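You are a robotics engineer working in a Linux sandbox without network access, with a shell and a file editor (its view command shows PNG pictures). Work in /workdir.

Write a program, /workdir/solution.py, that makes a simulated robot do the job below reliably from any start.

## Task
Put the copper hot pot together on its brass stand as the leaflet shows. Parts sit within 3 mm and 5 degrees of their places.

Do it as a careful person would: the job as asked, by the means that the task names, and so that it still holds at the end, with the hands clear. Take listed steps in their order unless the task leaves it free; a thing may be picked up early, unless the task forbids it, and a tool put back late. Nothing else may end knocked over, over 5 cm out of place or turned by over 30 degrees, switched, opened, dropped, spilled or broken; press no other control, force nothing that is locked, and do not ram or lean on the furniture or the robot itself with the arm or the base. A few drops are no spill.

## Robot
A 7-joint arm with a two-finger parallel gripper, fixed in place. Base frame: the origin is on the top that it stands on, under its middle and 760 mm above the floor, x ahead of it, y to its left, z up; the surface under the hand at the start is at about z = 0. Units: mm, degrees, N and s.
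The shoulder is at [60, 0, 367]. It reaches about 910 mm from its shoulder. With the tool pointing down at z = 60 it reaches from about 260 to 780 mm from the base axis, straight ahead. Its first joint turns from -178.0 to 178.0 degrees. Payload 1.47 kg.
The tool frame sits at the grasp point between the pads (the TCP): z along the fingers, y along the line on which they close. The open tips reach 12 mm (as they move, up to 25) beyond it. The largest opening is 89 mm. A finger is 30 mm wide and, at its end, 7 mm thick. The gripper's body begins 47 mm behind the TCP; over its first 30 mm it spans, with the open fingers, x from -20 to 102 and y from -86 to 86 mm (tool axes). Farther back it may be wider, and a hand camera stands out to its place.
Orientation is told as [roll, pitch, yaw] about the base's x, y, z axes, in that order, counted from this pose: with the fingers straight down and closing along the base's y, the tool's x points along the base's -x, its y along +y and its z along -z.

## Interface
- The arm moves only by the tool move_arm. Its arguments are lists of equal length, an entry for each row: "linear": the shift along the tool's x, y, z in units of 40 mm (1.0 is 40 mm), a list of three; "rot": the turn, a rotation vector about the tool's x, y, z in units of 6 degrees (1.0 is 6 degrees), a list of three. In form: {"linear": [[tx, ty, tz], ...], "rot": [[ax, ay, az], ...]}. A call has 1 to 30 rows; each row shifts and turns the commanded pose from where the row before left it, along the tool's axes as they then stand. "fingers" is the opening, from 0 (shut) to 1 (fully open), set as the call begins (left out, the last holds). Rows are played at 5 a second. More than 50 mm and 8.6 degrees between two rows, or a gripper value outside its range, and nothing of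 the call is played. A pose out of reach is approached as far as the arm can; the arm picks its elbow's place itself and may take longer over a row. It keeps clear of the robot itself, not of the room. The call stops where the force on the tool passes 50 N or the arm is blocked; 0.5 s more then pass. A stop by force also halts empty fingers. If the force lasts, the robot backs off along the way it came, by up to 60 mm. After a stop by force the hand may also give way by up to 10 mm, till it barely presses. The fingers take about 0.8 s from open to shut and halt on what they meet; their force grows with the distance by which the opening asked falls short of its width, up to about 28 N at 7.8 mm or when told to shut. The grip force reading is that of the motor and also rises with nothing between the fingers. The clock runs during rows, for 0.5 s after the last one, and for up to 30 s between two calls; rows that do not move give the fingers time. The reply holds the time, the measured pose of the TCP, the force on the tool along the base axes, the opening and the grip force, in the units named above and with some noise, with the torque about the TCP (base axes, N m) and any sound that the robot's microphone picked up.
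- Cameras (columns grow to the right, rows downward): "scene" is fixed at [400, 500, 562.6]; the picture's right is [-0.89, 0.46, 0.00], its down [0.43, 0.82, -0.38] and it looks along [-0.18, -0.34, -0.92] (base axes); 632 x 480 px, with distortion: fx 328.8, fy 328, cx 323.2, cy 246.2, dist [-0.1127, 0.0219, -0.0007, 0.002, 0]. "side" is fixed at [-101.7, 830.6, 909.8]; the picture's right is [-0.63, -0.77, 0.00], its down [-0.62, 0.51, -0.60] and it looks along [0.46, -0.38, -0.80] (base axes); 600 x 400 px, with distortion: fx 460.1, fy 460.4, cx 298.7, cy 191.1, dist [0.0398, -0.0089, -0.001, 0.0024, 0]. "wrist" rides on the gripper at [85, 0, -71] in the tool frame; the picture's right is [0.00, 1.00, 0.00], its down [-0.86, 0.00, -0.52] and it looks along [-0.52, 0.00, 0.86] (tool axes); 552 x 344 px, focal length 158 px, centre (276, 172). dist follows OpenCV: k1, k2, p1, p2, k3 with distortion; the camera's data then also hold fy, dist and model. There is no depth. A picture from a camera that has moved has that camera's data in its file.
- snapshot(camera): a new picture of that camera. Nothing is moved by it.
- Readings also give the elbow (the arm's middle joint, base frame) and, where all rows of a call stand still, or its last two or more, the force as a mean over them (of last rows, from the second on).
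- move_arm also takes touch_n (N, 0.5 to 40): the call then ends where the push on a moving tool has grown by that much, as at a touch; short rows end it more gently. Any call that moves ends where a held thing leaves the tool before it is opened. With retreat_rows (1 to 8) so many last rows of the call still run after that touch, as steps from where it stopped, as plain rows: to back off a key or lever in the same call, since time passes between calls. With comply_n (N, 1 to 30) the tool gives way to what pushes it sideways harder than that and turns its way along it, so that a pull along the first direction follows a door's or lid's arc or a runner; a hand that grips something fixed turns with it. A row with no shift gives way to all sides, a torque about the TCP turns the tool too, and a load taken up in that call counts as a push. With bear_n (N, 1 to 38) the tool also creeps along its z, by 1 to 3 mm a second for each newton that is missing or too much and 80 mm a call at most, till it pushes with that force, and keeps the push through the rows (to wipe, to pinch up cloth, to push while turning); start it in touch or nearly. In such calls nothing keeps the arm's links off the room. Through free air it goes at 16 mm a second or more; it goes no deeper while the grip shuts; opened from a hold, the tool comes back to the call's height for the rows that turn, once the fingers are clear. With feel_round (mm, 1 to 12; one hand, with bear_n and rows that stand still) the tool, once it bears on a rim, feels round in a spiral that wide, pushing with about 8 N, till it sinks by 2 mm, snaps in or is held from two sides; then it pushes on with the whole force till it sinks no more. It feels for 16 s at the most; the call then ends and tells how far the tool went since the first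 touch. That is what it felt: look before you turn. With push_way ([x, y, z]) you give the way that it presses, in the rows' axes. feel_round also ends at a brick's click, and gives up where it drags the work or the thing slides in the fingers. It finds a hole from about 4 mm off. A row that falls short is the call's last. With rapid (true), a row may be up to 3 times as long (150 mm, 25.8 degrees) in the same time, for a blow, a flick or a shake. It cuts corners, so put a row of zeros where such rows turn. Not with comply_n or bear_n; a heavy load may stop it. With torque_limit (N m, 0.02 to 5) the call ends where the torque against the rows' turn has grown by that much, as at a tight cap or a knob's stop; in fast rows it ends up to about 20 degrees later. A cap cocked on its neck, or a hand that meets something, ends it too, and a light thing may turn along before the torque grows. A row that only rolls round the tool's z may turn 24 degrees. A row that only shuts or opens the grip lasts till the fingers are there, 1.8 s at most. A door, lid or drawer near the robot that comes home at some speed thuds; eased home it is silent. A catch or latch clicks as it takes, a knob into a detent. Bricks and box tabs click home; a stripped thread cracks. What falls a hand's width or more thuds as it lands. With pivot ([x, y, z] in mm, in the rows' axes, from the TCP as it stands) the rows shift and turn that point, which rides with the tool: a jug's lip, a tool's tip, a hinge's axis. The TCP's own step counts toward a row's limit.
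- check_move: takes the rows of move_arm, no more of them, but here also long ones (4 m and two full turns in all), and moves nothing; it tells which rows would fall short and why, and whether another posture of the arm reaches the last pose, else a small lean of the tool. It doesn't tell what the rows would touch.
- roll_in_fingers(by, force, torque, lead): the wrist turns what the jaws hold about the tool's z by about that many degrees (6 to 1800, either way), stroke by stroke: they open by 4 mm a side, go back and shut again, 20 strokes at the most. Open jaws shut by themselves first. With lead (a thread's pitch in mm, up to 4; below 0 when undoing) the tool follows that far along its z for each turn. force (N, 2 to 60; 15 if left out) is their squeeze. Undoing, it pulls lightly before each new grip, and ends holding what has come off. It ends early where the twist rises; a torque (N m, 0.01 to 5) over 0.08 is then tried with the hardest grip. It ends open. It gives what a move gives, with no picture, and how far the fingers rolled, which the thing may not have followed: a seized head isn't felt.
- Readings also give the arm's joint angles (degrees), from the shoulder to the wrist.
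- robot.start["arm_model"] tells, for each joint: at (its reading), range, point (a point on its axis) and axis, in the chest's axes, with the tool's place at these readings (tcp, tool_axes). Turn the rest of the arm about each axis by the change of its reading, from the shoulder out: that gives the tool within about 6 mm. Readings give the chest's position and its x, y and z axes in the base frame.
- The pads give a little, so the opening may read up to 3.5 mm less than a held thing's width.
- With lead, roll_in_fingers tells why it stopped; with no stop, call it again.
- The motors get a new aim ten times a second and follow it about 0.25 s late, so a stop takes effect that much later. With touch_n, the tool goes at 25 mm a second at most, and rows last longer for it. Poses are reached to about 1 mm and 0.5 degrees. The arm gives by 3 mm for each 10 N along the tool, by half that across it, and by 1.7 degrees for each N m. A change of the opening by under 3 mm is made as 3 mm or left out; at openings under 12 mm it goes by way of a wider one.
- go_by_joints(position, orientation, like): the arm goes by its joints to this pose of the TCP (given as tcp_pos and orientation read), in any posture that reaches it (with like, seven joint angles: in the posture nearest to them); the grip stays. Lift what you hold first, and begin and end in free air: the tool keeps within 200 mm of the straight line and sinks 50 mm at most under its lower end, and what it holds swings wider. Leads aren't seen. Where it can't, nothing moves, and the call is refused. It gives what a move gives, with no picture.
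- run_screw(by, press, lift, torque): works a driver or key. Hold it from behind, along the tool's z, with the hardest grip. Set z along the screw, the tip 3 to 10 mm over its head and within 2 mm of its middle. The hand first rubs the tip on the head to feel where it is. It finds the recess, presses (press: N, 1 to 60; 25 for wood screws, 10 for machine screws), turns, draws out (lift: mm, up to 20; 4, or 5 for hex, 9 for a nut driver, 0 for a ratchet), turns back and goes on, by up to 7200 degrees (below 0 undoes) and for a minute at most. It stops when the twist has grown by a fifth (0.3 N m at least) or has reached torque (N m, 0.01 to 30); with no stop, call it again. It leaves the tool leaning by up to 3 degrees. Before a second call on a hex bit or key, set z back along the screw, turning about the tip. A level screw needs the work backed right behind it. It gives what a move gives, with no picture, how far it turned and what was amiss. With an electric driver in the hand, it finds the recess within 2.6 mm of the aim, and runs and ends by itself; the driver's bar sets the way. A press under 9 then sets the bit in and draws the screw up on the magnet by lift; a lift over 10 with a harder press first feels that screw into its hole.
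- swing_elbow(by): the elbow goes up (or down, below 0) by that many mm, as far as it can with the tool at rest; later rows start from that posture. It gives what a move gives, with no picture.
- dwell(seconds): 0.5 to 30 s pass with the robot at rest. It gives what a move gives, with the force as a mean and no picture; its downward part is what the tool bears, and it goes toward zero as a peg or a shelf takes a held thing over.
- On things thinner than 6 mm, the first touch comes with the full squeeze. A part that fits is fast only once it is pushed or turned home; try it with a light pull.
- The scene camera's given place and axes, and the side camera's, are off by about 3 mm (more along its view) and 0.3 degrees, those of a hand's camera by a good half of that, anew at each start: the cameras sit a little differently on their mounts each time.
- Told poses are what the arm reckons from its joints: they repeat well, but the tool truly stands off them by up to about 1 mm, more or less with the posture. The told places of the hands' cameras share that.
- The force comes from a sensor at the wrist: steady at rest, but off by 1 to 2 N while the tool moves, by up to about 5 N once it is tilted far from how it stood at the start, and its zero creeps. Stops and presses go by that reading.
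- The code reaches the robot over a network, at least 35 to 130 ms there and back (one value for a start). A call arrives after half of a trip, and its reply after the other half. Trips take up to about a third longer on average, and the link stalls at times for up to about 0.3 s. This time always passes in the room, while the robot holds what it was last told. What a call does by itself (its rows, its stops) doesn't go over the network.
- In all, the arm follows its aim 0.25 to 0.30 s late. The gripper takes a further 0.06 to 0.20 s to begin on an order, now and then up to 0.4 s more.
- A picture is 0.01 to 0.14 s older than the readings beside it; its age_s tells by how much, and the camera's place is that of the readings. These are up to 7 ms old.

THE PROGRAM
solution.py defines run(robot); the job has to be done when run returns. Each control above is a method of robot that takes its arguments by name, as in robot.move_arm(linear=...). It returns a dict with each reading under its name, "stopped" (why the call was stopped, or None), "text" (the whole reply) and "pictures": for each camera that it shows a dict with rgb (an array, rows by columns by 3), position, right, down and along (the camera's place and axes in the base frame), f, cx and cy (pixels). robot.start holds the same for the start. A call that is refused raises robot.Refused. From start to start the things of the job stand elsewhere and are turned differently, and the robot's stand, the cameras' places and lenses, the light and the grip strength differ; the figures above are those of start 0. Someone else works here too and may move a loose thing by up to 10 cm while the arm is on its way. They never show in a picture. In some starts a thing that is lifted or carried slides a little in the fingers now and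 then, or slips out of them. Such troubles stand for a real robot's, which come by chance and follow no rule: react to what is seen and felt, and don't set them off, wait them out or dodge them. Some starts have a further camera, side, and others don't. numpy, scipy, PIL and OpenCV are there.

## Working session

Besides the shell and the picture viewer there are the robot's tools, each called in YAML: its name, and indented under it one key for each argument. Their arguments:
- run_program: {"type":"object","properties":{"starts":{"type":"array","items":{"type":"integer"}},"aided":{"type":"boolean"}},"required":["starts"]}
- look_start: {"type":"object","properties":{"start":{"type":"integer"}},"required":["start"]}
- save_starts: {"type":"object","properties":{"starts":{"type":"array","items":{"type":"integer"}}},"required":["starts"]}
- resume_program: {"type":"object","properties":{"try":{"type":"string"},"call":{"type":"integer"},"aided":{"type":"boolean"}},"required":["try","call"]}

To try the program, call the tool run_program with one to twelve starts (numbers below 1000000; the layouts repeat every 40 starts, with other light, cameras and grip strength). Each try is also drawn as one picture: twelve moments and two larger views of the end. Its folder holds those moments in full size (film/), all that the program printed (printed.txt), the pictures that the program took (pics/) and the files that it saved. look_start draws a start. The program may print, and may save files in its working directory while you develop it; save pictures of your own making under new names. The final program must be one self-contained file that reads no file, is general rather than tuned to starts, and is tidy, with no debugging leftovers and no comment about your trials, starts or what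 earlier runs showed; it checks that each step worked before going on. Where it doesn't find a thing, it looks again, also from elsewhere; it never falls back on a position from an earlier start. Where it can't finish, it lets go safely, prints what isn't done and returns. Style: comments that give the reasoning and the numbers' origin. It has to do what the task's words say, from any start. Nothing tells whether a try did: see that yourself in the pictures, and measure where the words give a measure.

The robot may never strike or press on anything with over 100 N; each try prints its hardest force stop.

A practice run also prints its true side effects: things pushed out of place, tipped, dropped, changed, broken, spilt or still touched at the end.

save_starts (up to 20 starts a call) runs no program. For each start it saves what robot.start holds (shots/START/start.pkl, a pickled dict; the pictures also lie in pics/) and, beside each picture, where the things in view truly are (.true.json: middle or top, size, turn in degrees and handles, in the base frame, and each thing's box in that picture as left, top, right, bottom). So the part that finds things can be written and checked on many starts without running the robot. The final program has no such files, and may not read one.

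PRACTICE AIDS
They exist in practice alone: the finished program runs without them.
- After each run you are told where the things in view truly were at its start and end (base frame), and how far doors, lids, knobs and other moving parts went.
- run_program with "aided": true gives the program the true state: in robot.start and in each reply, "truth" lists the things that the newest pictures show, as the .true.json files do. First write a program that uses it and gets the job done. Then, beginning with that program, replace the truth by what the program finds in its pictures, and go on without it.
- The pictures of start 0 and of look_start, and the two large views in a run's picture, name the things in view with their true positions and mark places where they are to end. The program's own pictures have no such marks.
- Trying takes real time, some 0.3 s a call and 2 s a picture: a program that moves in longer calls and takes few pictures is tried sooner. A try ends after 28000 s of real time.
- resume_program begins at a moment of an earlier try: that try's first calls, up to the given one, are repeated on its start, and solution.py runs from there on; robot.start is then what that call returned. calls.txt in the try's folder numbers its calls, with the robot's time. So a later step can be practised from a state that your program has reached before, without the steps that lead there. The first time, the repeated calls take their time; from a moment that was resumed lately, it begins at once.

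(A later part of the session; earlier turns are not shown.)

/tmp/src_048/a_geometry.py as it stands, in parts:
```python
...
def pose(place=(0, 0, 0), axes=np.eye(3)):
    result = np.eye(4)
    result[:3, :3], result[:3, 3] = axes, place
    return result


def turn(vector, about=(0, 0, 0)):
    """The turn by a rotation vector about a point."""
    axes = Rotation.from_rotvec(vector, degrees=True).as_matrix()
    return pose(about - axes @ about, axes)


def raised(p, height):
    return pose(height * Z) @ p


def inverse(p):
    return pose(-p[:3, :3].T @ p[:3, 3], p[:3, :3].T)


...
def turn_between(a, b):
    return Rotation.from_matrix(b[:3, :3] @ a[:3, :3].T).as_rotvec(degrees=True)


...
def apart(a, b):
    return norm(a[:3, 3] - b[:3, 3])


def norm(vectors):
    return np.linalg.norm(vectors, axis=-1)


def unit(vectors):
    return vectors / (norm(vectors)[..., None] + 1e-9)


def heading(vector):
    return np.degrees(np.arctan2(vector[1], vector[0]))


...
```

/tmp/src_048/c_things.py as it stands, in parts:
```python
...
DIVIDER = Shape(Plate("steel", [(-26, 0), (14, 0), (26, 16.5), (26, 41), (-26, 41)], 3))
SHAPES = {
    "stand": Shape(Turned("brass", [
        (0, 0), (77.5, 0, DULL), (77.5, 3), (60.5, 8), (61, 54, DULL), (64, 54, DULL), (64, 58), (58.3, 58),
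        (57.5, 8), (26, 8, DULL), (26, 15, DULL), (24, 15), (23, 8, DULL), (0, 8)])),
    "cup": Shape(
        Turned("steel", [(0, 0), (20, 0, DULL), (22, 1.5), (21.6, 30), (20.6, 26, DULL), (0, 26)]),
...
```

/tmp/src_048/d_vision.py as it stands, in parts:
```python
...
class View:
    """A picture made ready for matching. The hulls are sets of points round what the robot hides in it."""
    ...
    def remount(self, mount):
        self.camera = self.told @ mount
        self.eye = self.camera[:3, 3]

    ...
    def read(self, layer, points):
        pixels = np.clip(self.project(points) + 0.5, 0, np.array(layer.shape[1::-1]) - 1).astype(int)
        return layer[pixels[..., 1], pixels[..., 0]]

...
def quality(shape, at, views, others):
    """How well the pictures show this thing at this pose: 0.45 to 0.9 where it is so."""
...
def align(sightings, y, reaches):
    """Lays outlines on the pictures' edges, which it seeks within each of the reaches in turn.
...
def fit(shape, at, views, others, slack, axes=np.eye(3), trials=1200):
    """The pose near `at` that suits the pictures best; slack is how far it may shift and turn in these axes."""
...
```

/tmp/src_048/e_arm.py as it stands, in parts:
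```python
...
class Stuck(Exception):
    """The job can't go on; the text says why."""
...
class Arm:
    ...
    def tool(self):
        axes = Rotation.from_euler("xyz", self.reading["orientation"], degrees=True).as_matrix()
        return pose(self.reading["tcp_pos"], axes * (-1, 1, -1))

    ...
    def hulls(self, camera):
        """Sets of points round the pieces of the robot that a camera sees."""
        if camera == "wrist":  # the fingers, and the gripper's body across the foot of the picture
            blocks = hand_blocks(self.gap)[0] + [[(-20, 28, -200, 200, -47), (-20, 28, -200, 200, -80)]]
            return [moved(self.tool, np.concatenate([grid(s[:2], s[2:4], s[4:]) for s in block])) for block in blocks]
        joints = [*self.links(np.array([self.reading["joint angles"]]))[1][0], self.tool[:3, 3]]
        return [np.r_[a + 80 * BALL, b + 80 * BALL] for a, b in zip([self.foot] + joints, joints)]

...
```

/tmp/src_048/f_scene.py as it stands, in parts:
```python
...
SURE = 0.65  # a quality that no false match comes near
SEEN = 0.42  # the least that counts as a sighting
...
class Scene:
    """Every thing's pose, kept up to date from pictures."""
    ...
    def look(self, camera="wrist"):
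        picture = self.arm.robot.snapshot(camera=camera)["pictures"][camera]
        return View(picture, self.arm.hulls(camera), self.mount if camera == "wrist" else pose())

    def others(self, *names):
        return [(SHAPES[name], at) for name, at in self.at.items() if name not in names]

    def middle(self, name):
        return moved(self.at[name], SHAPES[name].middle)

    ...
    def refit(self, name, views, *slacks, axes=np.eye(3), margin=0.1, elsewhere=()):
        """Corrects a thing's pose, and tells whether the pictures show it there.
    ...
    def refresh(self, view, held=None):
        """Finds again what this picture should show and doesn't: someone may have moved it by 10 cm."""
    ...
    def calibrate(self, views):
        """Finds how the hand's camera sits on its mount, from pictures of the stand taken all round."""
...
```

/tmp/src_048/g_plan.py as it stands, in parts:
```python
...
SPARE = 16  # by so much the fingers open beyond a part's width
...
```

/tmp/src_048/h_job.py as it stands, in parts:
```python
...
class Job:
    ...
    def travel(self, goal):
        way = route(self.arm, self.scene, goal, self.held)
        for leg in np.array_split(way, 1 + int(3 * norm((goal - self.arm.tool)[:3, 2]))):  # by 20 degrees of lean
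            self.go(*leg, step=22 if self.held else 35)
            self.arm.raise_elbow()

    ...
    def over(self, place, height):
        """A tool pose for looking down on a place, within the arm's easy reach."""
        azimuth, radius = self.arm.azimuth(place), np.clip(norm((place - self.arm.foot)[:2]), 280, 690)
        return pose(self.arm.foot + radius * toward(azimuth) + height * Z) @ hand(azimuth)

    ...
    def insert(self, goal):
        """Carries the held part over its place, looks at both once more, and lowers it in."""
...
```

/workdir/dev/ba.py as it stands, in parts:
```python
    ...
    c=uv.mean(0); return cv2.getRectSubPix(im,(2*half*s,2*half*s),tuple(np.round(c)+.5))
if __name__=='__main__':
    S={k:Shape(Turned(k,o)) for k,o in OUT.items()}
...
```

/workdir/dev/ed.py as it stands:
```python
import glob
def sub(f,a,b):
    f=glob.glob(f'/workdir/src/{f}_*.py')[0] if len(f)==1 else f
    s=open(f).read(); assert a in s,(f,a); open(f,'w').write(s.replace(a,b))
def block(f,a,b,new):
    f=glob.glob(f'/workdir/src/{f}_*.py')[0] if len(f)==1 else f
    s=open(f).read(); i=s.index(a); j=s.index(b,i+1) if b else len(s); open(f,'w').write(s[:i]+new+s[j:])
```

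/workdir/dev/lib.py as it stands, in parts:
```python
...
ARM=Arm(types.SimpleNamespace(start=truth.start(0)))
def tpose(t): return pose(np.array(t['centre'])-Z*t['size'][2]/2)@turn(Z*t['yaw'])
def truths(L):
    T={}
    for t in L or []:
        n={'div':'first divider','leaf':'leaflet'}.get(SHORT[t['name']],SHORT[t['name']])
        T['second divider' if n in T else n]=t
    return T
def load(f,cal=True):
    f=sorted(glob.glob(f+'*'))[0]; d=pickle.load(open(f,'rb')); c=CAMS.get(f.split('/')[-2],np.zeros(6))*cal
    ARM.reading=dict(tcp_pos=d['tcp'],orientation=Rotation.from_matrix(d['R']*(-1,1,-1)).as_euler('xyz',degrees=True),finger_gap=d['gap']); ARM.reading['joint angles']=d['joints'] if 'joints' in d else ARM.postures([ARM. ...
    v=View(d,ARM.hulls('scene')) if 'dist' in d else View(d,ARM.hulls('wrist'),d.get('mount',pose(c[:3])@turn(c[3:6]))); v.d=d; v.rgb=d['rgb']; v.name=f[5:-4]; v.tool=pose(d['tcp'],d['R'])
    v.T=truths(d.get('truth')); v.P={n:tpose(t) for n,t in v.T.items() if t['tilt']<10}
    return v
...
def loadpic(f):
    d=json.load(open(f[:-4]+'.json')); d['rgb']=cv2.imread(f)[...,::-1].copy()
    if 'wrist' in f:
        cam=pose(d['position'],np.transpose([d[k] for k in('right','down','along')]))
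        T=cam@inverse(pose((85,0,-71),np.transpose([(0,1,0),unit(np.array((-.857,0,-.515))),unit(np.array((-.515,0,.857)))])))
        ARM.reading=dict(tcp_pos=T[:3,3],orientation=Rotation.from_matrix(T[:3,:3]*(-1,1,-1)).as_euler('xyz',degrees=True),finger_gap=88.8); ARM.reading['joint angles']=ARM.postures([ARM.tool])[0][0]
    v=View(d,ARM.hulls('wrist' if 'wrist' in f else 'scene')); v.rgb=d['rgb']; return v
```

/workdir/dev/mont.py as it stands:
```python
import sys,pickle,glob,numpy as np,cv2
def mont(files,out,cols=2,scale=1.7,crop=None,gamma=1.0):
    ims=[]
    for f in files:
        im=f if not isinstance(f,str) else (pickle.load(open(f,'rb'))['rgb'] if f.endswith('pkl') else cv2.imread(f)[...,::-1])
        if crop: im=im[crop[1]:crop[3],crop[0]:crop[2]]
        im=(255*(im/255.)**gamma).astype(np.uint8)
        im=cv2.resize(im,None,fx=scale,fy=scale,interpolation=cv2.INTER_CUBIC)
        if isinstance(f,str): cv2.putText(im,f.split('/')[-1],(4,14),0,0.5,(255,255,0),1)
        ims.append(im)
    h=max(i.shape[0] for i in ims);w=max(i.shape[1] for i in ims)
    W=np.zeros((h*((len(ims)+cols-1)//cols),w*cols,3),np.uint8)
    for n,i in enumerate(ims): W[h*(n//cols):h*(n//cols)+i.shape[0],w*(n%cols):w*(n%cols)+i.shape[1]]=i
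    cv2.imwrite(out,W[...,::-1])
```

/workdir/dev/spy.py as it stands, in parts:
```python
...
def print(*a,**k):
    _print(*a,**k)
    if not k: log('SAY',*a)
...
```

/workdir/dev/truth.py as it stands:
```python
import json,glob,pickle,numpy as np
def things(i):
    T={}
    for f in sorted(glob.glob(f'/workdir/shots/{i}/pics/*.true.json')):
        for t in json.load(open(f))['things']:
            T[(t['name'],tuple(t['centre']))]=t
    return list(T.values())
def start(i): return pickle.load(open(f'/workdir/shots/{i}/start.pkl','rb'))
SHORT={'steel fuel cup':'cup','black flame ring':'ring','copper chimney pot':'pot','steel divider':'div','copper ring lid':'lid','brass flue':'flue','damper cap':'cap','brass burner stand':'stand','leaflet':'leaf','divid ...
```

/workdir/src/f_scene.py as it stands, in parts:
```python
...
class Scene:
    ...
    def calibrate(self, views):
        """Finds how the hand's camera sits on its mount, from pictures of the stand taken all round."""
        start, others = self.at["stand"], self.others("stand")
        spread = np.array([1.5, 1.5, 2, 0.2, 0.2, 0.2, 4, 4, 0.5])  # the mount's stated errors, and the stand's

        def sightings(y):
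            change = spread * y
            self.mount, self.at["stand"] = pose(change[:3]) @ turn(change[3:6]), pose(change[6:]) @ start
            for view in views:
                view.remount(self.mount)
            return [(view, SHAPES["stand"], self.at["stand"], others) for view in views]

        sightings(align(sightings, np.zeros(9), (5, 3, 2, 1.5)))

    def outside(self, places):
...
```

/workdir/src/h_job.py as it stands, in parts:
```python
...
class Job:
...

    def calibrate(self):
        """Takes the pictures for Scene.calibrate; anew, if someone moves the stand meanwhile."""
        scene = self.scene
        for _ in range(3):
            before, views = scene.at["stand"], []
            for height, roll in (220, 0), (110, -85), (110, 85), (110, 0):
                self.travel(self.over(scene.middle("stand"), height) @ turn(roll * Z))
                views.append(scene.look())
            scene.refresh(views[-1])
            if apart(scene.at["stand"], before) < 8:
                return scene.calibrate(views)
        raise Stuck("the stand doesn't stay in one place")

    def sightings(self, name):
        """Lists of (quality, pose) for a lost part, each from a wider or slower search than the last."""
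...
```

```bash
cd /workdir; cat > /tmp/calset.py <<'EOF'
exec(open('/workdir/dev/lib.py').read())
def calpics(run):
    fs=sorted(glob.glob(run+'/pics/*_wrist.json'),key=lambda f:int(f.split('/')[-1].split('_')[0]))
    zs=[json.load(open(f))['position'][2] for f in fs]
    out=[]
    for i in range(1,len(fs)-3):
        if abs(zs[i]-291)<6 and all(abs(z-181)<6 for z in zs[i+1:i+4]): out.append([f[:-5]+'.png' for f in fs[i:i+4]])
        if i>30: break
    return out[-1] if out else None
def calcase(run):
    fs=calpics(run); vs=[loadpic(f) for f in fs]
    est=ARM.tool[:3,3]*(1,1,0)
    lay=int(run.split('start')[1])%40
    at={n:tpose(t) for n,t in truths(truth.things(lay)).items()}
    d=est-at['stand'][:3,3]
    at={n:pose(d*(1,1,0)*(norm(d)<25))@p for n,p in at.items()}
    at['stand']=pose(est)
    return vs,at,d
RUNS=sorted(sum([glob.glob(f'runs/{k}_start*') for k in('033','034','040','041','048','049')],[]))
if __name__=='__main__':
  for run in RUNS:
    try: vs,at,d=calcase(run)
    except Exception as e: print(run,'--',repr(e)); continue
    s=Scene(ARM); s.at.update(at); t=time.time()
    s.calibrate(vs)
    print(run[5:],'d',d[:2],'mount',s.mount[:3,3],turn_between(pose(),s.mount),'moved',(s.at['stand']-at['stand'])[:3,3],[round(float(quality(SHAPES['stand'],s.at['stand'],[v],s.others('stand'))),2) for v in vs],round(time.time()-t,1),flush=True)
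EOF
python /tmp/calset.py
```

```text
033_start304 d [3.91 0.55] mount [-0.4   2.14  0.7 ] [0.2  0.17 0.11] moved [-2.71 -0.18 -0.08] [0.79, 0.87, 0.82, 0.77] 0.1
runs/033_start305 -- KeyError('stand')
033_start306 d [-0.37  1.82] mount [ 1.   -1.38  2.18] [ 0.1  -0.08 -0.07] moved [ 0.94 -1.48  0.19] [0.86, 0.92, 0.89, 0.84] 0.2
033_start307 d [-0.94  1.12] mount [-0.33  1.08  0.43] [ 0.07 -0.16 -0.08] moved [ 0.49 -0.07 -0.05] [0.81, 0.87, 0.86, 0.8] 0.1
033_start308 d [-0.9  -1.04] mount [0.67 1.85 2.44] [ 0.16 -0.06 -0.05] moved [0.2  0.53 0.03] [0.87, 0.93, 0.89, 0.86] 0.1
runs/033_start309 -- KeyError('stand')
033_start310 d [-1.57 -2.05] mount [1.02 0.18 0.71] [ 0.24  0.05 -0.  ] moved [0.51 0.53 0.03] [0.8, 0.84, 0.82, 0.73] 0.1
033_start311 d [-3.44 -0.42] mount [ 0.91 -0.64 -1.8 ] [0.05 0.27 0.13] moved [ 3.4  -0.18 -0.05] [0.84, 0.91, 0.88, 0.82] 0.1
033_start312 d [ 1.91 -1.08] mount [-0.93  0.92  0.84] [ 0.06 -0.13 -0.05] moved [-1.28  1.23 -0.01] [0.84, 0.92, 0.89, 0.85] 0.1
033_start313 d [-1.88  2.8 ] mount [ 1.18  0.81 -2.61] [0.14 0.15 0.06] moved [ 1.34 -2.26 -0.18] [0.83, 0.9, 0.83, 0.8] 0.1
runs/033_start314 -- KeyError('stand')
033_start315 d [ 0.29 -1.06] mount [-1.12  0.3   3.4 ] [ 0.06 -0.07 -0.01] moved [-0.52  0.93  0.17] [0.85, 0.9, 0.89, 0.85] 0.1
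runs/034_start316 -- KeyError('stand')
034_start317 d [0.93 2.98] mount [1.17 0.89 3.37] [0.07 0.1  0.03] moved [-1.35 -2.46  0.13] [0.86, 0.93, 0.89, 0.85] 0.1
runs/034_start318 -- KeyError('stand')
034_start319 d [1.81 0.89] mount [0.19 1.68 1.56] [ 0.18 -0.1  -0.07] moved [-1.35 -0.07 -0.02] [0.87, 0.89, 0.88, 0.82] 0.1
034_start320 d [-0.97  1.66] mount [ 1.09 -0.45  2.92] [ 0.01  0.04 -0.01] moved [ 0.55 -1.07  0.18] [0.86, 0.9, 0.89, 0.83] 0.1
034_start321 d [3.83 1.83] mount [-2.68  1.91  1.9 ] [0.12 0.06 0.12] moved [-2.5  -0.69 -0.  ] [0.81, 0.87, 0.84, 0.8] 0.2
034_start322 d [-0.64 -0.47] mount [ 0.4   1.09 -2.8 ] [-0.08 -0.09 -0.07] moved [-0.62 -0.37 -0.22] [0.83, 0.88, 0.89, 0.82] 0.1
034_start323 d [-3.6  -1.94] mount [ 0.2  -0.43 -2.06] [ 0.2  -0.08 -0.06] moved [ 2.63  1.83 -0.09] [0.86, 0.9, 0.87, 0.81] 0.1
034_start324 d [-2.06 -1.54] mount [-0.2  -0.88 -1.01] [-0.04  0.13  0.08] moved [1.85 1.26 0.  ] [0.82, 0.9, 0.85, 0.81] 0.1
034_start325 d [-0.57 -0.03] mount [-0.38  0.43 -1.84] [0.05 0.07 0.04] moved [ 0.71 -0.18 -0.17] [0.82, 0.88, 0.86, 0.82] 0.1
034_start326 d [-0.85  3.85] mount [ 0.21 -0.2   2.56] [0.11 0.1  0.05] moved [ 1.58 -3.13  0.14] [0.82, 0.9, 0.86, 0.85] 0.1
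034_start327 d [-1.71  3.17] mount [0.31 0.98 1.34] [0.33 0.17 0.09] moved [ 2.28 -1.65  0.03] [0.86, 0.91, 0.87, 0.82] 0.1
040_start328 d [ 2.84 -0.96] mount [ 0.81  1.95 -0.21] [ 0.13 -0.   -0.03] moved [-2.13  0.88 -0.13] [0.82, 0.86, 0.87, 0.81] 0.1
040_start329 d [-0.08  0.87] mount [1.43 0.81 1.55] [ 0.2   0.03 -0.03] moved [ 0.   -0.92  0.02] [0.86, 0.91, 0.88, 0.83] 0.1
runs/040_start330 -- KeyError('stand')
040_start331 d [ 4.82 -0.71] mount [0.83 1.18 6.3 ] [-0.    0.12  0.04] moved [-3.89  0.67  0.28] [0.84, 0.91, 0.89, 0.86] 0.1
runs/040_start332 -- KeyError('stand')
040_start333 d [-1.85  1.93] mount [-1.64 -0.53  1.71] [ 0.29 -0.01  0.06] moved [ 1.89 -1.32  0.12] [0.86, 0.92, 0.87, 0.86] 0.1
040_start334 d [1.76 1.  ] mount [ 0.95  0.29 -0.06] [0.15 0.08 0.02] moved [-1.02 -0.92 -0.02] [0.83, 0.9, 0.88, 0.82] 0.1
040_start335 d [ 0.45 -1.89] mount [-1.64 -0.39  0.73] [0.18 0.02 0.06] moved [-0.36  2.57  0.08] [0.87, 0.9, 0.89, 0.84] 0.1
040_start336 d [-0.03 -0.44] mount [-1.02  0.84 -0.4 ] [0.32 0.02 0.04] moved [ 1.26  1.92 -0.07] [0.85, 0.9, 0.88, 0.84] 0.1
040_start337 d [ 0.53 -2.3 ] mount [-0.24  0.23  0.61] [-0.03 -0.07 -0.03] moved [0.01 1.55 0.03] [0.79, 0.87, 0.83, 0.77] 0.1
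040_start338 d [-0.61  2.  ] mount [-1.42 -1.41  1.68] [0.08 0.05 0.07] moved [ 0.44 -1.06  0.17] [0.84, 0.9, 0.9, 0.83] 0.1
runs/040_start339 -- KeyError('stand')
runs/041_start340 -- KeyError('stand')
041_start341 d [0.55 1.04] mount [-1.64  0.5  -1.17] [ 0.22 -0.06  0.02] moved [ 0.21 -0.31 -0.08] [0.83, 0.91, 0.86, 0.81] 0.1
runs/041_start342 -- KeyError('stand')
041_start343 d [0.84 4.29] mount [ 0.8  -0.53  4.53] [0.05 0.29 0.15] moved [ 1.23 -3.66  0.29] [0.84, 0.9, 0.89, 0.88] 0.1
041_start344 d [-0.21 -1.23] mount [-0.09 -0.92  0.41] [0.07 0.05 0.04] moved [0.46 0.1  0.06] [0.86, 0.91, 0.9, 0.86] 0.1
runs/041_start345 -- KeyError('stand')
041_start346 d [2.59 0.33] mount [-0.33  1.37  4.  ] [ 0.12 -0.04 -0.01] moved [-1.74 -0.5   0.13] [0.84, 0.9, 0.89, 0.84] 0.2
041_start347 d [ 1.31 -0.24] mount [0.15 0.5  1.35] [ 0.04  0.01 -0.  ] moved [-1.15  0.03  0.04] [0.84, 0.89, 0.86, 0.81] 0.1
041_start348 d [ 0.66 -0.86] mount [-0.36  0.41  1.41] [-0.03  0.09  0.06] moved [-0.55 -0.08  0.04] [0.82, 0.89, 0.86, 0.8] 0.1
runs/041_start349 -- KeyError('stand')
041_start350 d [-0.09 -1.6 ] mount [-0.33 -0.23  1.81] [ 0.23 -0.02 -0.01] moved [0.41 1.13 0.12] [0.8, 0.86, 0.81, 0.75] 0.1
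041_start351 d [ 1.16 -2.83] mount [-1.85 -0.54  2.13] [-0.21 -0.12 -0.01] moved [-0.8   0.66  0.15] [0.84, 0.89, 0.84, 0.82] 0.1
048_start352 d [-1.86  2.38] mount [2.23 0.53 3.29] [ 0.16  0.07 -0.02] moved [ 1.61 -1.35  0.15] [0.85, 0.91, 0.88, 0.84] 0.1
048_start353 d [ 0.41 -2.83] mount [-0.7   0.52 -0.65] [ 0.25 -0.07 -0.02] moved [ 0.72  1.4  -0.05] [0.85, 0.91, 0.9, 0.85] 0.1
runs/048_start354 -- KeyError('stand')
048_start355 d [ 0.67 -0.1 ] mount [ 0.67  0.21 -1.97] [ 0.05 -0.12 -0.09] moved [ 0.13  0.44 -0.1 ] [0.85, 0.92, 0.89, 0.85] 0.1
runs/048_start356 -- KeyError('stand')
048_start357 d [0.85 0.83] mount [-0.41  0.17  2.04] [0.31 0.04 0.04] moved [ 0.39 -0.53  0.11] [0.88, 0.92, 0.9, 0.86] 0.1
runs/048_start358 -- KeyError('stand')
048_start359 d [-2.17  0.53] mount [-1.59 -0.81  0.02] [ 0.05 -0.1  -0.01] moved [ 1.93 -0.79  0.04] [0.86, 0.92, 0.89, 0.84] 0.1
048_start360 d [0.49 0.49] mount [-0.13 -1.58  3.09] [ 0.01 -0.11 -0.07] moved [1.23 0.51 0.23] [0.82, 0.89, 0.86, 0.81] 0.1
048_start361 d [2.2  0.01] mount [ 0.15  1.04 -1.25] [-0.09  0.02  0.01] moved [-1.51 -0.1  -0.13] [0.83, 0.91, 0.88, 0.85] 0.2
048_start362 d [-2.42  2.36] mount [-1.64  0.34  2.91] [ 0.01 -0.03  0.02] moved [ 2.6  -0.98  0.12] [0.86, 0.91, 0.89, 0.84] 0.1
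048_start363 d [ 2.61 -2.73] mount [-1.54  0.67  2.31] [ 0.24 -0.16 -0.04] moved [-1.54  3.03  0.09] [0.81, 0.89, 0.84, 0.79] 0.1
049_start364 d [1.68 2.17] mount [-1.77  0.3   1.82] [0.   0.   0.05] moved [-2.41 -0.93  0.08] [0.85, 0.91, 0.9, 0.83] 0.1
049_start365 d [ 1.22 -1.6 ] mount [-0.28  1.02 -0.51] [ 0.11 -0.12 -0.06] moved [ 0.07  1.71 -0.1 ] [0.84, 0.9, 0.87, 0.84] 0.1
049_start366 d [-1.71  0.47] mount [-1.03  0.08  1.48] [ 0.1  -0.    0.01] moved [ 1.33 -0.45  0.08] [0.84, 0.88, 0.86, 0.84] 0.1
049_start367 d [2.67 1.76] mount [-1.26  3.36 -1.81] [0.05 0.   0.04] moved [-1.68 -1.74 -0.29] [0.84, 0.91, 0.88, 0.85] 0.1
049_start368 d [ 1.21 -1.04] mount [-0.35  1.27  3.29] [0.17 0.03 0.04] moved [-0.46  1.79  0.1 ] [0.83, 0.88, 0.85, 0.77] 0.1
049_start369 d [ 0.25 -1.04] mount [-0.45 -0.15  0.74] [-0.01 -0.08 -0.03] moved [0.5  1.44 0.02] [0.83, 0.91, 0.87, 0.84] 0.1
runs/049_start370 -- KeyError('stand')
049_start371 d [-0.65 -0.97] mount [-0.11  0.5   0.89] [ 0.25 -0.04 -0.02] moved [1.17 1.7  0.02] [0.81, 0.87, 0.81, 0.76] 0.1
runs/049_start372 -- KeyError('stand')
049_start373 d [-5.91  2.3 ] mount [0.37 0.04 0.71] [0.2  0.18 0.1 ] moved [ 1.88 -0.8   0.04] [0.85, 0.66, 0.58, 0.84] 0.1
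049_start374 d [-1.44  1.22] mount [-1.91  1.63 -4.55] [ 0.25 -0.01  0.05] moved [ 2.68  0.55 -0.33] [0.85, 0.86, 0.84, 0.77] 0.1
049_start375 d [-3.76  1.64] mount [ 0.48 -2.14 -0.29] [0.11 0.1  0.05] moved [ 3.8  -0.55  0.12] [0.81, 0.88, 0.86, 0.81] 0.1
```

```bash
cd /workdir; cat > /tmp/calcmp.py <<'EOF'
exec(open('/tmp/calset.py').read().split("if __name__")[0])
spread = np.array([1.5, 1.5, 2, 0.2, 0.2, 0.2, 4, 4, 0.5])
def cal(views,start,others,starts,reaches):
    st={}
    def sightings(y):
        change = spread * y
        st['m'], st['s'] = pose(change[:3]) @ turn(change[3:6]), pose(change[6:]) @ start
        for view in views: view.remount(st['m'])
        return [(view, SHAPES["stand"], st['s'], others) for view in views]
    def worst(y): return min(quality(shape,at,[view],o) for view,shape,at,o in sightings(y))
    ys=[align(sightings,y,reaches) for y in starts]
    y=max(ys,key=worst); q=worst(y)
    return st['m'],st['s'],q
def work(run):
    fs=calpics(run); vs=[loadpic(f) for f in fs]; est=pose(ARM.tool[:3,3]*(1,1,0)); others=[]
    R=np.r_[[np.zeros(9)],np.random.default_rng(0).normal(size=(19,9))]
    m,s,q=cal(vs,est,others,R,(5,3,2,1.5))
    told=[v.told@m for v in vs]; rng=np.random.default_rng(int(run.split('start')[1])); out=[]
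    for k in range(4):
        e=rng.normal(size=9)*np.array([2.2,2.2,2.5,.2,.2,.2,4,4,0])
        M=pose(e[:3])@turn(e[3:6])
        for v,t in zip(vs,told): v.told=t@inverse(M)
        row=[]
        for starts,reaches in ((R[:1],(5,3,2,1.5)),(R[:1],(12,8,5,3,2,1.5)),(R[:12],(5,3,2,1.5)),(R[:12],(8,5,3,2,1.5))):
            m2,s2,q2=cal(vs,pose(e[6:])@s,others,starts,reaches)
            row+=[apart(s2,s),norm((m2-M)[:2,3]),q2]
        out.append(row)
    return run,q,np.array(out)
if __name__=='__main__':
    import multiprocessing as mp
    with mp.Pool(2) as p: res=p.map(work,RUNS)
    pickle.dump(res,open('/tmp/calcmp.pkl','wb'))
    print('worst-view quality',np.sort([q for _,q,_ in res]))
    A=np.concatenate([o for *_,o in res])
    for j,n in enumerate(('old','wide','12 starts','12 starts, wider')):
        bad=(A[:,3*j]>1)|(A[:,3*j+1]>1.3); print(n,bad.sum(),'of',len(A),'quality of bad',np.sort(A[bad,3*j+2])[-8:],'least good',A[~bad,3*j+2].min(), 'max err',A[:,3*j].max(),A[:,3*j+1].max())
EOF
time OMP_NUM_THREADS=1 OPENBLAS_NUM_THREADS=1 timeout 570 python /tmp/calcmp.py
```

```text
real	9m30.010s
user	0m0.506s
sys	0m0.116s
```

```bash
cd /workdir; pkill -f calcmp.py; sed -i 's/p.map(work,RUNS)/p.map(work,RUNS[-36:],1)/; s/range(4):/range(3):/' /tmp/calcmp.py; time OMP_NUM_THREADS=1 OPENBLAS_NUM_THREADS=1 python /tmp/calcmp.py
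```

```text
worst-view quality [0.75 0.76 0.77 0.77 0.79 0.79 0.8  0.8  0.81 0.81 0.81 0.81 0.81 0.82 0.82 0.82 0.82 0.83 0.83 0.83 0.83 0.84 0.84 0.84 0.84 0.84 0.84 0.84 0.84 0.84 0.84 0.85 0.85 0.85 0.86 0.86]
old 32 of 108 quality of bad [0.76 0.78 0.8  0.82 0.83 0.83 0.83 0.84] least good 0.7497992009675515 max err 7.893733234823747 5.079402190208798
wide 3 of 108 quality of bad [0.75 0.83 0.83] least good 0.7495330609972679 max err 0.941284875515578 2.052843662284797
12 starts 7 of 108 quality of bad [0.62 0.64 0.68 0.75 0.81 0.83 0.84] least good 0.7498462723881779 max err 3.45266818024746 3.66058082517474
12 starts, wider 4 of 108 quality of bad [0.75 0.77 0.83 0.83] least good 0.7501614615785477 max err 0.9336708515339146 2.0552089991859908
real	4m11.219s
user	7m52.816s
sys	0m0.525s
```

```bash
cd /workdir; cat > /tmp/e1.py <<'EOF'
import sys; sys.path.insert(0,'/workdir/dev')
from ed import *
sub('f','''        """Finds how the hand's camera sits on its mount, from pictures of the stand taken all round."""
''','''        """Finds how the hand's camera sits on its mount, from pictures of the stand taken all round.

        Tells the quality of the picture that suits the result worst.
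        """
''')
sub('f','''        sightings(align(sightings, np.zeros(9), (5, 3, 2, 1.5)))
''','''        # The two errors together may come to 10 mm, which from this near is 12 pixels.
        found = sightings(align(sightings, np.zeros(9), (12, 8, 5, 3, 2, 1.5)))
        return min(quality(shape, at, [view], others) for view, shape, at, _ in found)
''')
block('h','''    def calibrate(self):''','''    def sightings(''','''    def calibrate(self):
        """Takes the pictures for Scene.calibrate; anew, if they disagree or someone moves the stand meanwhile."""
        scene = self.scene
        for enough in SURE, SURE, SURE, SEEN:  # a poor camera never gives more
            before, views = scene.at["stand"], []
            for height, roll in (220, 0), (110, -85), (110, 85), (110, 0):
                self.travel(self.over(scene.middle("stand"), height) @ turn(roll * Z))
                views.append(scene.look())
            scene.refresh(views[-1])
            if apart(scene.at["stand"], before) < 8 and scene.calibrate(views) > enough:
                return
        raise Stuck("the pictures of the stand don't agree")

''')
EOF
python /tmp/e1.py
cat > /tmp/calcmp2.py <<'EOF'
exec(open('/tmp/calset.py').read().split("if __name__")[0])
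def work(run):
    fs=calpics(run); vs=[loadpic(f) for f in fs]; s=Scene(ARM); s.at['stand']=pose(ARM.tool[:3,3]*(1,1,0))
    q=s.calibrate(vs); m,st=s.mount,s.at['stand']
    told=[v.told@m for v in vs]; rng=np.random.default_rng(int(run.split('start')[1])); out=[]
    for k in range(12):
        e=rng.normal(size=9)*np.array([2,2,2.5,.2,.2,.2,3.5,3.5,0]); M=pose(e[:3])@turn(e[3:6])
        for v,t in zip(vs,told): v.told=t@inverse(M)
        s.at['stand']=pose(e[6:])@st; q2=s.calibrate(vs)
        out.append([apart(s.at['stand'],st),norm((s.mount-M)[:2,3]),q2,q-q2,norm(e[:2]),norm(e[6:])])
    return run,q,m,st,np.array(out)
if __name__=='__main__':
    import multiprocessing as mp
    with mp.Pool(2) as p: res=p.map(work,RUNS,1)
    pickle.dump(res,open('/tmp/cal2.pkl','wb'))
    print('worst-view quality',np.sort([r[1] for r in res])[:8])
    print([(r[0],r[2][:3,3],r[3][:3,3]) for r in res if '373' in r[0]])
    A=np.concatenate([r[-1] for r in res]); print(len(A)); print(A[np.argsort(-A[:,0])[:12]]); print(A[np.argsort(-A[:,3])[:6]])
EOF
time OMP_NUM_THREADS=1 OPENBLAS_NUM_THREADS=1 python /tmp/calcmp2.py
```

```text
worst-view quality [0.73 0.73 0.75 0.75 0.76 0.77 0.77 0.77]
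[('runs/049_start373', array([ 1.98, -2.93, -1.33]), array([529.66,  41.31,   0.11]))]
864
[[ 0.57  1.01  0.83 -0.    7.1   6.64]
 [ 0.57  0.28  0.82 -0.    4.59  7.84]
 [ 0.51  0.51  0.82 -0.    3.69  5.8 ]
 [ 0.51  0.49  0.83 -0.    4.2   9.13]
 [ 0.46  0.59  0.82 -0.    4.91  2.35]
 [ 0.44  0.47  0.8   0.    5.23  8.4 ]
 [ 0.43  0.8   0.84 -0.    4.08  0.59]
 [ 0.42  0.46  0.81  0.    3.87  5.8 ]
 [ 0.41  0.16  0.83 -0.    2.23  2.44]
 [ 0.41  0.64  0.81  0.    3.31  4.56]
 [ 0.4   0.4   0.81  0.    2.46  1.55]
 [ 0.4   0.06  0.81 -0.    2.53  1.91]]
[[0.11 0.51 0.82 0.   2.5  4.36]
 [0.08 0.52 0.77 0.   0.99 4.55]
 [0.04 0.68 0.77 0.   2.47 0.59]
 [0.06 0.39 0.77 0.   4.28 5.99]
 [0.07 0.6  0.84 0.   5.25 0.89]
 [0.03 0.98 0.77 0.   5.28 8.52]]
real	1m24.219s
user	2m45.155s
sys	0m0.722s
```

```bash
cd /workdir; cat > /tmp/divset.py <<'EOF'
exec(open('/tmp/calset.py').read().split("if __name__")[0])
CAL={r[0]:r for r in pickle.load(open('/tmp/cal2.pkl','rb'))}
def toolof(f):
    d=json.load(open(f)); cam=pose(d['position'],np.transpose([d[k] for k in('right','down','along')]))
    return cam@inverse(pose((85,0,-71),np.transpose([(0,1,0),unit(np.array((-.857,0,-.515))),unit(np.array((-.515,0,.857)))])))
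def divcases(run):
    fs=sorted(glob.glob(run+'/pics/*_wrist.json'),key=lambda f:int(f.split('/')[-1].split('_')[0]))
    T=[toolof(f) for f in fs]; _,_,m,st,_=CAL[run]; out=[]
    for i in range(len(fs)-1):
        if apart(T[i],T[i+1])<4 and abs(T[i][2,3]-158)<2.5 and abs(norm((T[i]-st)[:2,3])-50)<8 and norm(turn_between(T[i],T[i+1]))>100:
            vs=[]
            for f in fs[i:i+2]:
                v=loadpic(f[:-5]+'.png'); ARM.reading['finger_gap']=3+SPARE
                d=json.load(open(f)); d['rgb']=v.rgb; w=View(d,ARM.hulls('wrist'),m); w.rgb=v.rgb; vs.append(w)
            s=Scene(ARM); s.mount=m; s.at['stand']=st; s.at['pot']=raised(st,50)@turn(heading((T[i]+T[i+1]-2*st)[:3,3])*Z); s.on['pot']='stand'
            s.refit('pot',vs,(2,2,.5,0,0,2))
            seat=min((s.at['pot']@turn(a*Z)@pose((50,0,12)) for a in(0,180)),key=lambda p:apart(p,T[i]))
            out.append((run[5:]+':'+fs[i].split('/')[-1][:3],s,seat,vs))
    return out
OFF=np.arange(-10,10.1,1)
def work(run):
    out=[]
    for nm,s,seat,vs in divcases(run):
        o=s.others(); q0=quality(DIVIDER,fit(DIVIDER,seat,vs,o,(.5,.5,0,0,0,1)),vs,o)
        alts=[]
        for y,a in (6,0),(-6,0),(3,6.5),(3,-6.5),(-3,6.5),(-3,-6.5):
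            at=fit(DIVIDER,seat@pose(y*Y)@turn(a*Z),vs,o,(1.5,1.5,0,0,0,2)); alts.append((quality(DIVIDER,at,vs,o),(inverse(seat)@at)[1,3],turn_between(seat,at)[2]))
        at=fit(DIVIDER,seat,vs,o,(2,8,0,0,0,8),seat[:3,:3]); wide=(quality(DIVIDER,at,vs,o),(inverse(seat)@at)[1,3],turn_between(seat,at)[2])
        out.append((nm,q0,max(alts),wide))
    return out
if __name__=='__main__':
    import multiprocessing as mp
    with mp.Pool(2) as p: res=sum(p.map(work,RUNS,1),[])
    print(len(res)); print('q0',np.sort([r[1] for r in res])[::6])
    for r in sorted(res,key=lambda r:r[1]-r[2][0])[:10]: print(r[0],round(r[1],2),np.array(r[2]),np.array(r[3]))
    print()
    for r in sorted(res,key=lambda r:r[1]-r[3][0])[:10]: print(r[0],round(r[1],2),np.array(r[2]),np.array(r[3]))
    print([ (r[0],round(r[1],2),np.array(r[2]),np.array(r[3])) for r in res if '373' in r[0]])
EOF
time OMP_NUM_THREADS=1 OPENBLAS_NUM_THREADS=1 python /tmp/divset.py
```

```text
0
q0 []

[]
real	0m0.915s
user	0m0.905s
sys	0m0.147s
```

```bash
cd /workdir; cat > /tmp/t.py <<'EOF'
exec(open('/tmp/divset.py').read().split("if __name__=='__main__':\n    import multi")[0])
for k in 277,279,476,478:
    T=toolof(f'runs/049_start373/pics/{k}_wrist.json'); print(T[:3,3],heading(T[:,0]))
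print(DIVIDER.height)
EOF
python /tmp/t.py
```

```text
[556.49  -0.71 215.37] 33.33953617524963
[556.32  -0.87 214.63] -136.3785711298862
[491.5   77.18 214.64] -134.08196233201514
[491.03  77.12 215.88] 35.894624073857315
41.0
```

```bash
cd /workdir; sed -i 's/abs(T\[i\]\[2,3\]-158)<2.5/150<T[i][2,3]<230/' /tmp/divset.py; time OMP_NUM_THREADS=1 OPENBLAS_NUM_THREADS=1 python /tmp/divset.py
```

```text
152
q0 [0.18 0.41 0.42 0.43 0.44 0.45 0.45 0.46 0.47 0.47 0.47 0.48 0.48 0.49 0.49 0.49 0.49 0.5  0.5  0.51 0.51 0.52 0.52 0.53 0.53 0.56]
049_start373:313 0.18 [ 0.55  6.77 -0.03] [0.54 6.84 1.41]
049_start373:277 0.25 [ 0.57 -6.51 -1.52] [ 0.55 -6.64 -0.05]
049_start373:315 0.22 [0.53 6.66 0.81] [0.53 6.68 0.96]
049_start373:318 0.22 [0.53 6.68 1.13] [0.52 6.7  1.38]
040_start329:310 0.5 [ 0.68 -0.56 -0.88] [ 0.66 -0.17  0.29]
033_start309:138 0.41 [ 0.58 -1.19 -4.56] [ 0.58 -0.33 -0.73]
041_start351:142 0.47 [ 0.64 -0.7  -3.47] [ 0.63 -0.04 -0.55]
034_start327:143 0.46 [ 0.63  0.12 -1.27] [ 0.63 -0.02  1.  ]
040_start339:180 0.45 [ 0.61 -0.41  0.75] [ 0.6  -0.41 -0.4 ]
048_start359:142 0.49 [ 0.65 -0.54 -1.77] [ 0.64 -0.54 -0.26]

049_start373:313 0.18 [ 0.55  6.77 -0.03] [0.54 6.84 1.41]
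049_start373:315 0.22 [0.53 6.66 0.81] [0.53 6.68 0.96]
049_start373:277 0.25 [ 0.57 -6.51 -1.52] [ 0.55 -6.64 -0.05]
049_start373:318 0.22 [0.53 6.68 1.13] [0.52 6.7  1.38]
033_start309:138 0.41 [ 0.58 -1.19 -4.56] [ 0.58 -0.33 -0.73]
034_start327:143 0.46 [ 0.63  0.12 -1.27] [ 0.63 -0.02  1.  ]
040_start329:310 0.5 [ 0.68 -0.56 -0.88] [ 0.66 -0.17  0.29]
041_start342:199 0.43 [ 0.59 -0.36 -2.06] [ 0.59 -0.33 -0.28]
048_start362:138 0.44 [0.58 0.45 4.24] [ 0.6  -0.13  0.48]
041_start351:142 0.47 [ 0.64 -0.7  -3.47] [ 0.63 -0.04 -0.55]
[('049_start373:277', np.float64(0.25), array([ 0.57, -6.51, -1.52]), array([ 0.55, -6.64, -0.05])), ('049_start373:313', np.float64(0.18), array([ 0.55,  6.77, -0.03]), array([0.54, 6.84, 1.41])), ('049_start373:315', np.float64(0.22), array([0.53, 6.66, 0.81]), array([0.53, 6.68, 0.96])), ('049_start373:318', np.float64(0.22), array([0.53, 6.68, 1.13]), array([0.52, 6.7 , 1.38])), ('049_start373:383', np.float64(0.48), array([0.5 , 0.22, 1.12]), array([ 0.48,  0.25, -0.52])), ('049_start373:385', np.float64(0.48), array([0.5 , 0.98, 1.23]), array([ 0.49,  0.44, -0.16])), ('049_start373:388', np.float64(0.49), array([0.5 , 0.16, 0.9 ]), array([ 0.49,  0.29, -0.6 ])), ('049_start373:414', np.float64(0.47), array([0.59, 0.4 , 2.61]), array([ 0.6 , -0.12,  0.17])), ('049_start373:416', np.float64(0.49), array([ 0.51, -0.41, -1.42]), array([ 0.61, -0.37, -0.19])), ('049_start373:419', np.float64(0.47), array([ 0.49, -0.42,  0.78]), array([ 0.59, -0.38, -0.65])), ('049_start373:476', np.float64(0.51), array([ 0.52, -0.29,  1.68]), array([ 0.58, -0.25,  0.19]))]
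real	2m48.835s
user	5m18.718s
sys	0m1.504s
```

```bash
cd /workdir; cat > /tmp/divset2.py <<'EOF'
exec(open('/tmp/divset.py').read().split("OFF=np")[0])
def work(run):
    out=[]
    for nm,s,seat,vs in divcases(run):
        o=s.others(); sl=(.5,.5,0,0,0,1); q0=quality(DIVIDER,fit(DIVIDER,seat,vs,o,sl),vs,o)
        alts=[]
        for inner,outer in itertools.product((-6.6,0,6.6),repeat=2):
            if inner+outer==0: continue
            at=fit(DIVIDER,seat@pose((inner+outer)/2*Y)@turn(heading((48,outer-inner))*Z),vs,o,sl); alts.append((quality(DIVIDER,at,vs,o),(inverse(seat)@at)[1,3],turn_between(seat,at)[2]))
        hs=[quality(DIVIDER,raised(seat,h),vs,o) for h in range(0,45,6)]
        out.append((nm,q0,max(alts),np.array(hs)))
    return out
if __name__=='__main__':
    import multiprocessing as mp
    with mp.Pool(2) as p: res=sum(p.map(work,RUNS,1),[])
    for r in sorted(res,key=lambda r:r[1]-r[2][0])[:16]: print(r[0],round(r[1],2),np.array(r[2]),r[3])
    print(np.sort([r[2][0]-r[1] for r in res])[::8])
EOF
time OMP_NUM_THREADS=1 OPENBLAS_NUM_THREADS=1 python /tmp/divset2.py; cat dev/mk.sh; ls dev; cat dev/spy.py
```

```text
049_start373:313 0.18 [0.54 6.81 0.71] [0.08 0.13 0.21 0.28 0.23 0.13 0.15 0.14]
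049_start373:315 0.22 [0.54 6.67 0.5 ] [0.09 0.14 0.22 0.29 0.24 0.13 0.17 0.16]
049_start373:277 0.25 [ 0.55 -6.62 -0.08] [0.13 0.2  0.28 0.35 0.31 0.25 0.26 0.24]
049_start373:318 0.22 [0.51 6.68 0.54] [0.09 0.12 0.19 0.26 0.24 0.16 0.18 0.15]
049_start370:148 0.52 [ 0.53 -2.69 -7.65] [0.49 0.42 0.26 0.06 0.05 0.18 0.27 0.31]
049_start374:145 0.42 [0.43 2.44 8.16] [0.42 0.35 0.21 0.08 0.08 0.2  0.31 0.35]
040_start335:140 0.43 [ 0.43 -2.67 -7.72] [0.42 0.36 0.17 0.03 0.05 0.18 0.29 0.33]
048_start357:188 0.47 [ 0.48 -2.75 -7.76] [0.44 0.35 0.21 0.05 0.08 0.24 0.34 0.37]
033_start304:530 0.47 [ 0.48 -2.73 -7.54] [0.46 0.39 0.21 0.07 0.09 0.23 0.35 0.36]
048_start358:380 0.49 [ 0.5  -2.92 -7.51] [0.48 0.43 0.28 0.09 0.08 0.22 0.32 0.35]
034_start324:165 0.44 [ 0.44 -2.99 -7.93] [0.44 0.36 0.2  0.06 0.1  0.24 0.34 0.36]
040_start330:172 0.46 [ 0.47 -2.58 -7.91] [0.44 0.37 0.19 0.06 0.08 0.21 0.35 0.35]
033_start309:138 0.41 [0.41 2.37 8.  ] [0.39 0.3  0.19 0.04 0.08 0.22 0.31 0.33]
040_start328:183 0.43 [ 0.43 -2.59 -7.61] [0.43 0.35 0.22 0.09 0.1  0.24 0.35 0.38]
048_start359:142 0.49 [ 0.49 -2.84 -7.67] [0.45 0.38 0.23 0.03 0.05 0.17 0.31 0.35]
041_start341:157 0.49 [ 0.49 -2.67 -7.72] [ 0.46  0.37  0.17 -0.01  0.03  0.19  0.35  0.38]
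[-0.09 -0.07 -0.06 -0.06 -0.05 -0.05 -0.05 -0.04 -0.04 -0.04 -0.03 -0.03 -0.02 -0.02 -0.02 -0.01 -0.01  0.    0.01]
#!/bin/bash
# mk.sh [only] [drop] [rows] [seed] [tries]
cd /workdir; cat src/*.py dev/spy.py > solution.py
if [ -n "$1" ]; then cat dev/drop.py >> solution.py
echo "_ONLY=[n for n in STEPS if any(k in n for k in '$1'.split(','))]; _DROP=[n for n in STEPS if any(k in n for k in '$2'.split(','))]; _ROWS=($3); _SEED=${4:-0}; TRIES=${5:-6}" >> solution.py; fi
python -m py_compile solution.py
arm2.py
ba.py
ba2.py
cams.pkl
col.py
drop.py
e1.py
e2.py
e3.py
e4.py
e5.py
e6.py
e7.py
e8.py
ed.py
fv.py
hm.py
lib.py
lib0.py
liftoff.py
log.txt
m.py
mk.sh
models0.py
mont.py
play.py
qs.py
res.py
res341.py
reseat.py
rl.sh
side.py
spy.py
src_bak_0645
sv.py
t1.py
t10.py
t11.py
t12.py
t13.py
t14.py
t15.py
t16.py
t17.py
t18.py
t19.py
t2.py
t3.py
t4.py
t5.py
t6.py
t7.py
t8.py
t9.py
top.py
tr.py
truth.py
x1.py


# ---- development wrapper: logs and saves, changes nothing
import pickle,sys,time,traceback
np.set_printoptions(precision=1,suppress=True,linewidth=200)
_L=open('log.txt','w'); _S=dict(n=0,T=None)
def log(*a): print(f"[{_S['n']-1:03d} t{_S['arm'].reading['time']:.0f} c{_S.get('c',0)}]",*a,file=_L,flush=True)
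def _wrap(cls,name,after):
    f=getattr(cls,name) if isinstance(cls,type) else cls[name]
    def g(*a,**k):
        pre=dict(_S['scene'].at) if 'scene' in _S else None
        r=f(*a,**k); after(r,pre,*a,**k); return r
    setattr(cls,name,g) if isinstance(cls,type) else cls.__setitem__(name,g)
def _d(a,b): return f"{(b-a)[:3,3]} {turn_between(a,b)}"
def _p(a): return 'None' if a is None else f"{a[:3,3]} yaw {heading(a[:,0]):.1f} tilt {tilt(a):.1f}"
_wrap(Scene,'__init__',lambda r,pre,s,arm:_S.update(scene=s,arm=arm))
_wrap(Job,'__init__',lambda r,pre,s,robot:_S.update(job=s))
_wrap(globals(),'quality',lambda r,pre,*a:_S.setdefault('q',[]).append(round(float(r),2)))
_wrap(globals(),'fit',lambda r,pre,*a,**k:_S.setdefault('f',[]).append((a[1],r)))
_wrap(Scene,'refit',lambda r,pre,s,n,*a,**k:log('refit',n,r,_S['q'][1-len(a)-len(k.get('elsewhere',())):],_d(pre[n],s.at[n]) if r else _d(*_S['f'][-1])))
_wrap(Scene,'best_fit',lambda r,pre,s,n,*a,**k:log('search',n,round(r[0],2),_p(r[1])))
_wrap(Scene,'calibrate',lambda r,pre,s,*a:log('mount',s.mount[:3,3],turn_between(pose(),s.mount)*10,'stand',_p(s.at['stand'])))
_wrap(globals(),'best_move',lambda r,pre,arm,s,n,*a:log('move',n,round(r.cost,1),r.width,r.hold is not None and (f"lean {np.degrees(np.arcsin(r.hold[2,0])):.0f}",arm.postures([s.at[n]@r.hold,r.goal@r.hold])[0][:,6].round().tolist(),_p(r.goal))))
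_wrap(Job,'lower',lambda r,pre,s,*a,**k:log('lower',s.held,round(r,1),s.arm.reading['force'],s.arm.reading['stopped'] is not None,'gap',s.arm.gap,'off',(inverse(s.arm.tool)@(s.scene.at[s.held]-a[0]))[:2,3]))
_wrap(Job,'take',lambda r,pre,s,n,m:log('take',n,r,'q',_S['q'][-1],'gap',s.arm.gap,s.arm.reading['force']))
_wrap(Job,'feel_grasp',lambda r,pre,s,*a:log('felt',s.grasp[:3,3],tilt(s.grasp)))
def _base(r,pre,s,v):
    b=STEPS[s.held].base; at=s.scene.at[b]; o=s.scene.others(b); p=fit(SHAPES[b],at,[v],o,(2,2,0,0,0,0)); log('  base',b,round(v.outline(SHAPES[b],at,o)[2],2),round(quality(SHAPES[b],p,[v],o),2),(inverse(s.arm.tool)@(p-at))[:3,3])
_NM={'cup':'fuel cup','ring':'flame ring','pot':'chimney pot','lid':'ring lid','flue':'flue','cap':'damper','first divider':'steel divider','second divider':'steel divider'}
def _true(s,n):
    ts=[t for t in _S['T'] or [] if _NM[n] in t['name']]
    if not ts: return ''
    t=min(ts,key=lambda t:norm(t['centre']-s.scene.middle(n))); return f"true-bel {(t['centre']-s.scene.middle(n))@s.arm.tool[:3,:3]} tilt {t['tilt']} yaw {t['yaw']:.0f}"
_wrap(Scene,'refresh',lambda r,pre,s,*a:_S['job'].held and log('HOVER',_S['job'].held,_true(_S['job'],_S['job'].held)))
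_wrap(Job,'take',lambda r,pre,s,n,m:r and log('  grasp',s.grasp[:3,3],_true(s,n)))
_wrap(Job,'check',lambda r,pre,s,n:log('CHECK',n,r,_d(s.seat_like(n,s.scene.at[n]),s.scene.at[n]),_true(s,n),round(heading(s.scene.at[n][:,0]),1)))
class _R:
    def __init__(s,r): s.r=r; s.start=r.start; s.Refused=r.Refused
    def __getattr__(s,n):
        def g(**k):
            r=getattr(s.r,n)(**k); _S['c']=_S.get('c',0)+1
            if r.get('stopped') and 'as was asked' not in r['stopped']: log('STOP',r['stopped'],r['tcp_pos'],r['force'])
            if n=='snapshot':
                a=_S['arm']; d=dict(r['pictures'][k['camera']]); j=_S['job']; _S['T']=r.get('truth')
                d.update(tcp=a.tool[:3,3],R=a.tool[:3,:3],truth=r.get('truth'),gap=a.gap,joints=a.reading['joint angles'],mount=_S['scene'].mount,at=dict(_S['scene'].at),held=j.held,call=_S['c'],state=(dict(j.scene.on),list(j.done),j.square,getattr(j.scene,'ground',None)))
                who=[f.name for f in traceback.extract_stack() if f.name not in('g','h','look','views_from','<listcomp>')][-1]
                pickle.dump(d,open(f"v_{_S['n']:03d}_{who}.pkl",'wb')); _S['n']+=1
            return r
        return g
_run=run; _print=print
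def print(*a,**k):
    _print(*a,**k)
    if not k: log('SAY',*a)
def run(robot):
    t=time.process_time(); _run(_R(robot)); log('cpu',time.process_time()-t)
_wrap(globals(),'righting_move',lambda r,pre,arm,s,n,*a:log('right',n,round(r.cost,1),r.hold is not None and (180-tilt(s.at[n]@r.hold).round(),180-tilt(r.goal@r.hold).round(),arm.postures([s.at[n]@r.hold,r.goal@r.hold])[0][:,4:].round().tolist(),_p(r.goal))))
_find=Job.find
def _find2(s,n):
    t=time.process_time()
    try: _find(s,n)
    finally: log('FIND',n,_p(s.scene.at[n]),_true(s,n),'cpu',round(time.process_time()-t))
Job.find=_find2
_wrap(globals(),'dragging_move',lambda r,pre,arm,s,n:log('drag',n,round(r.cost,1),r.hold is not None and (180-tilt(s.at[n]@r.hold).round(),(r.goal-s.at[n])[:3,3])))
real	2m45.466s
user	5m11.660s
sys	0m1.190s
```

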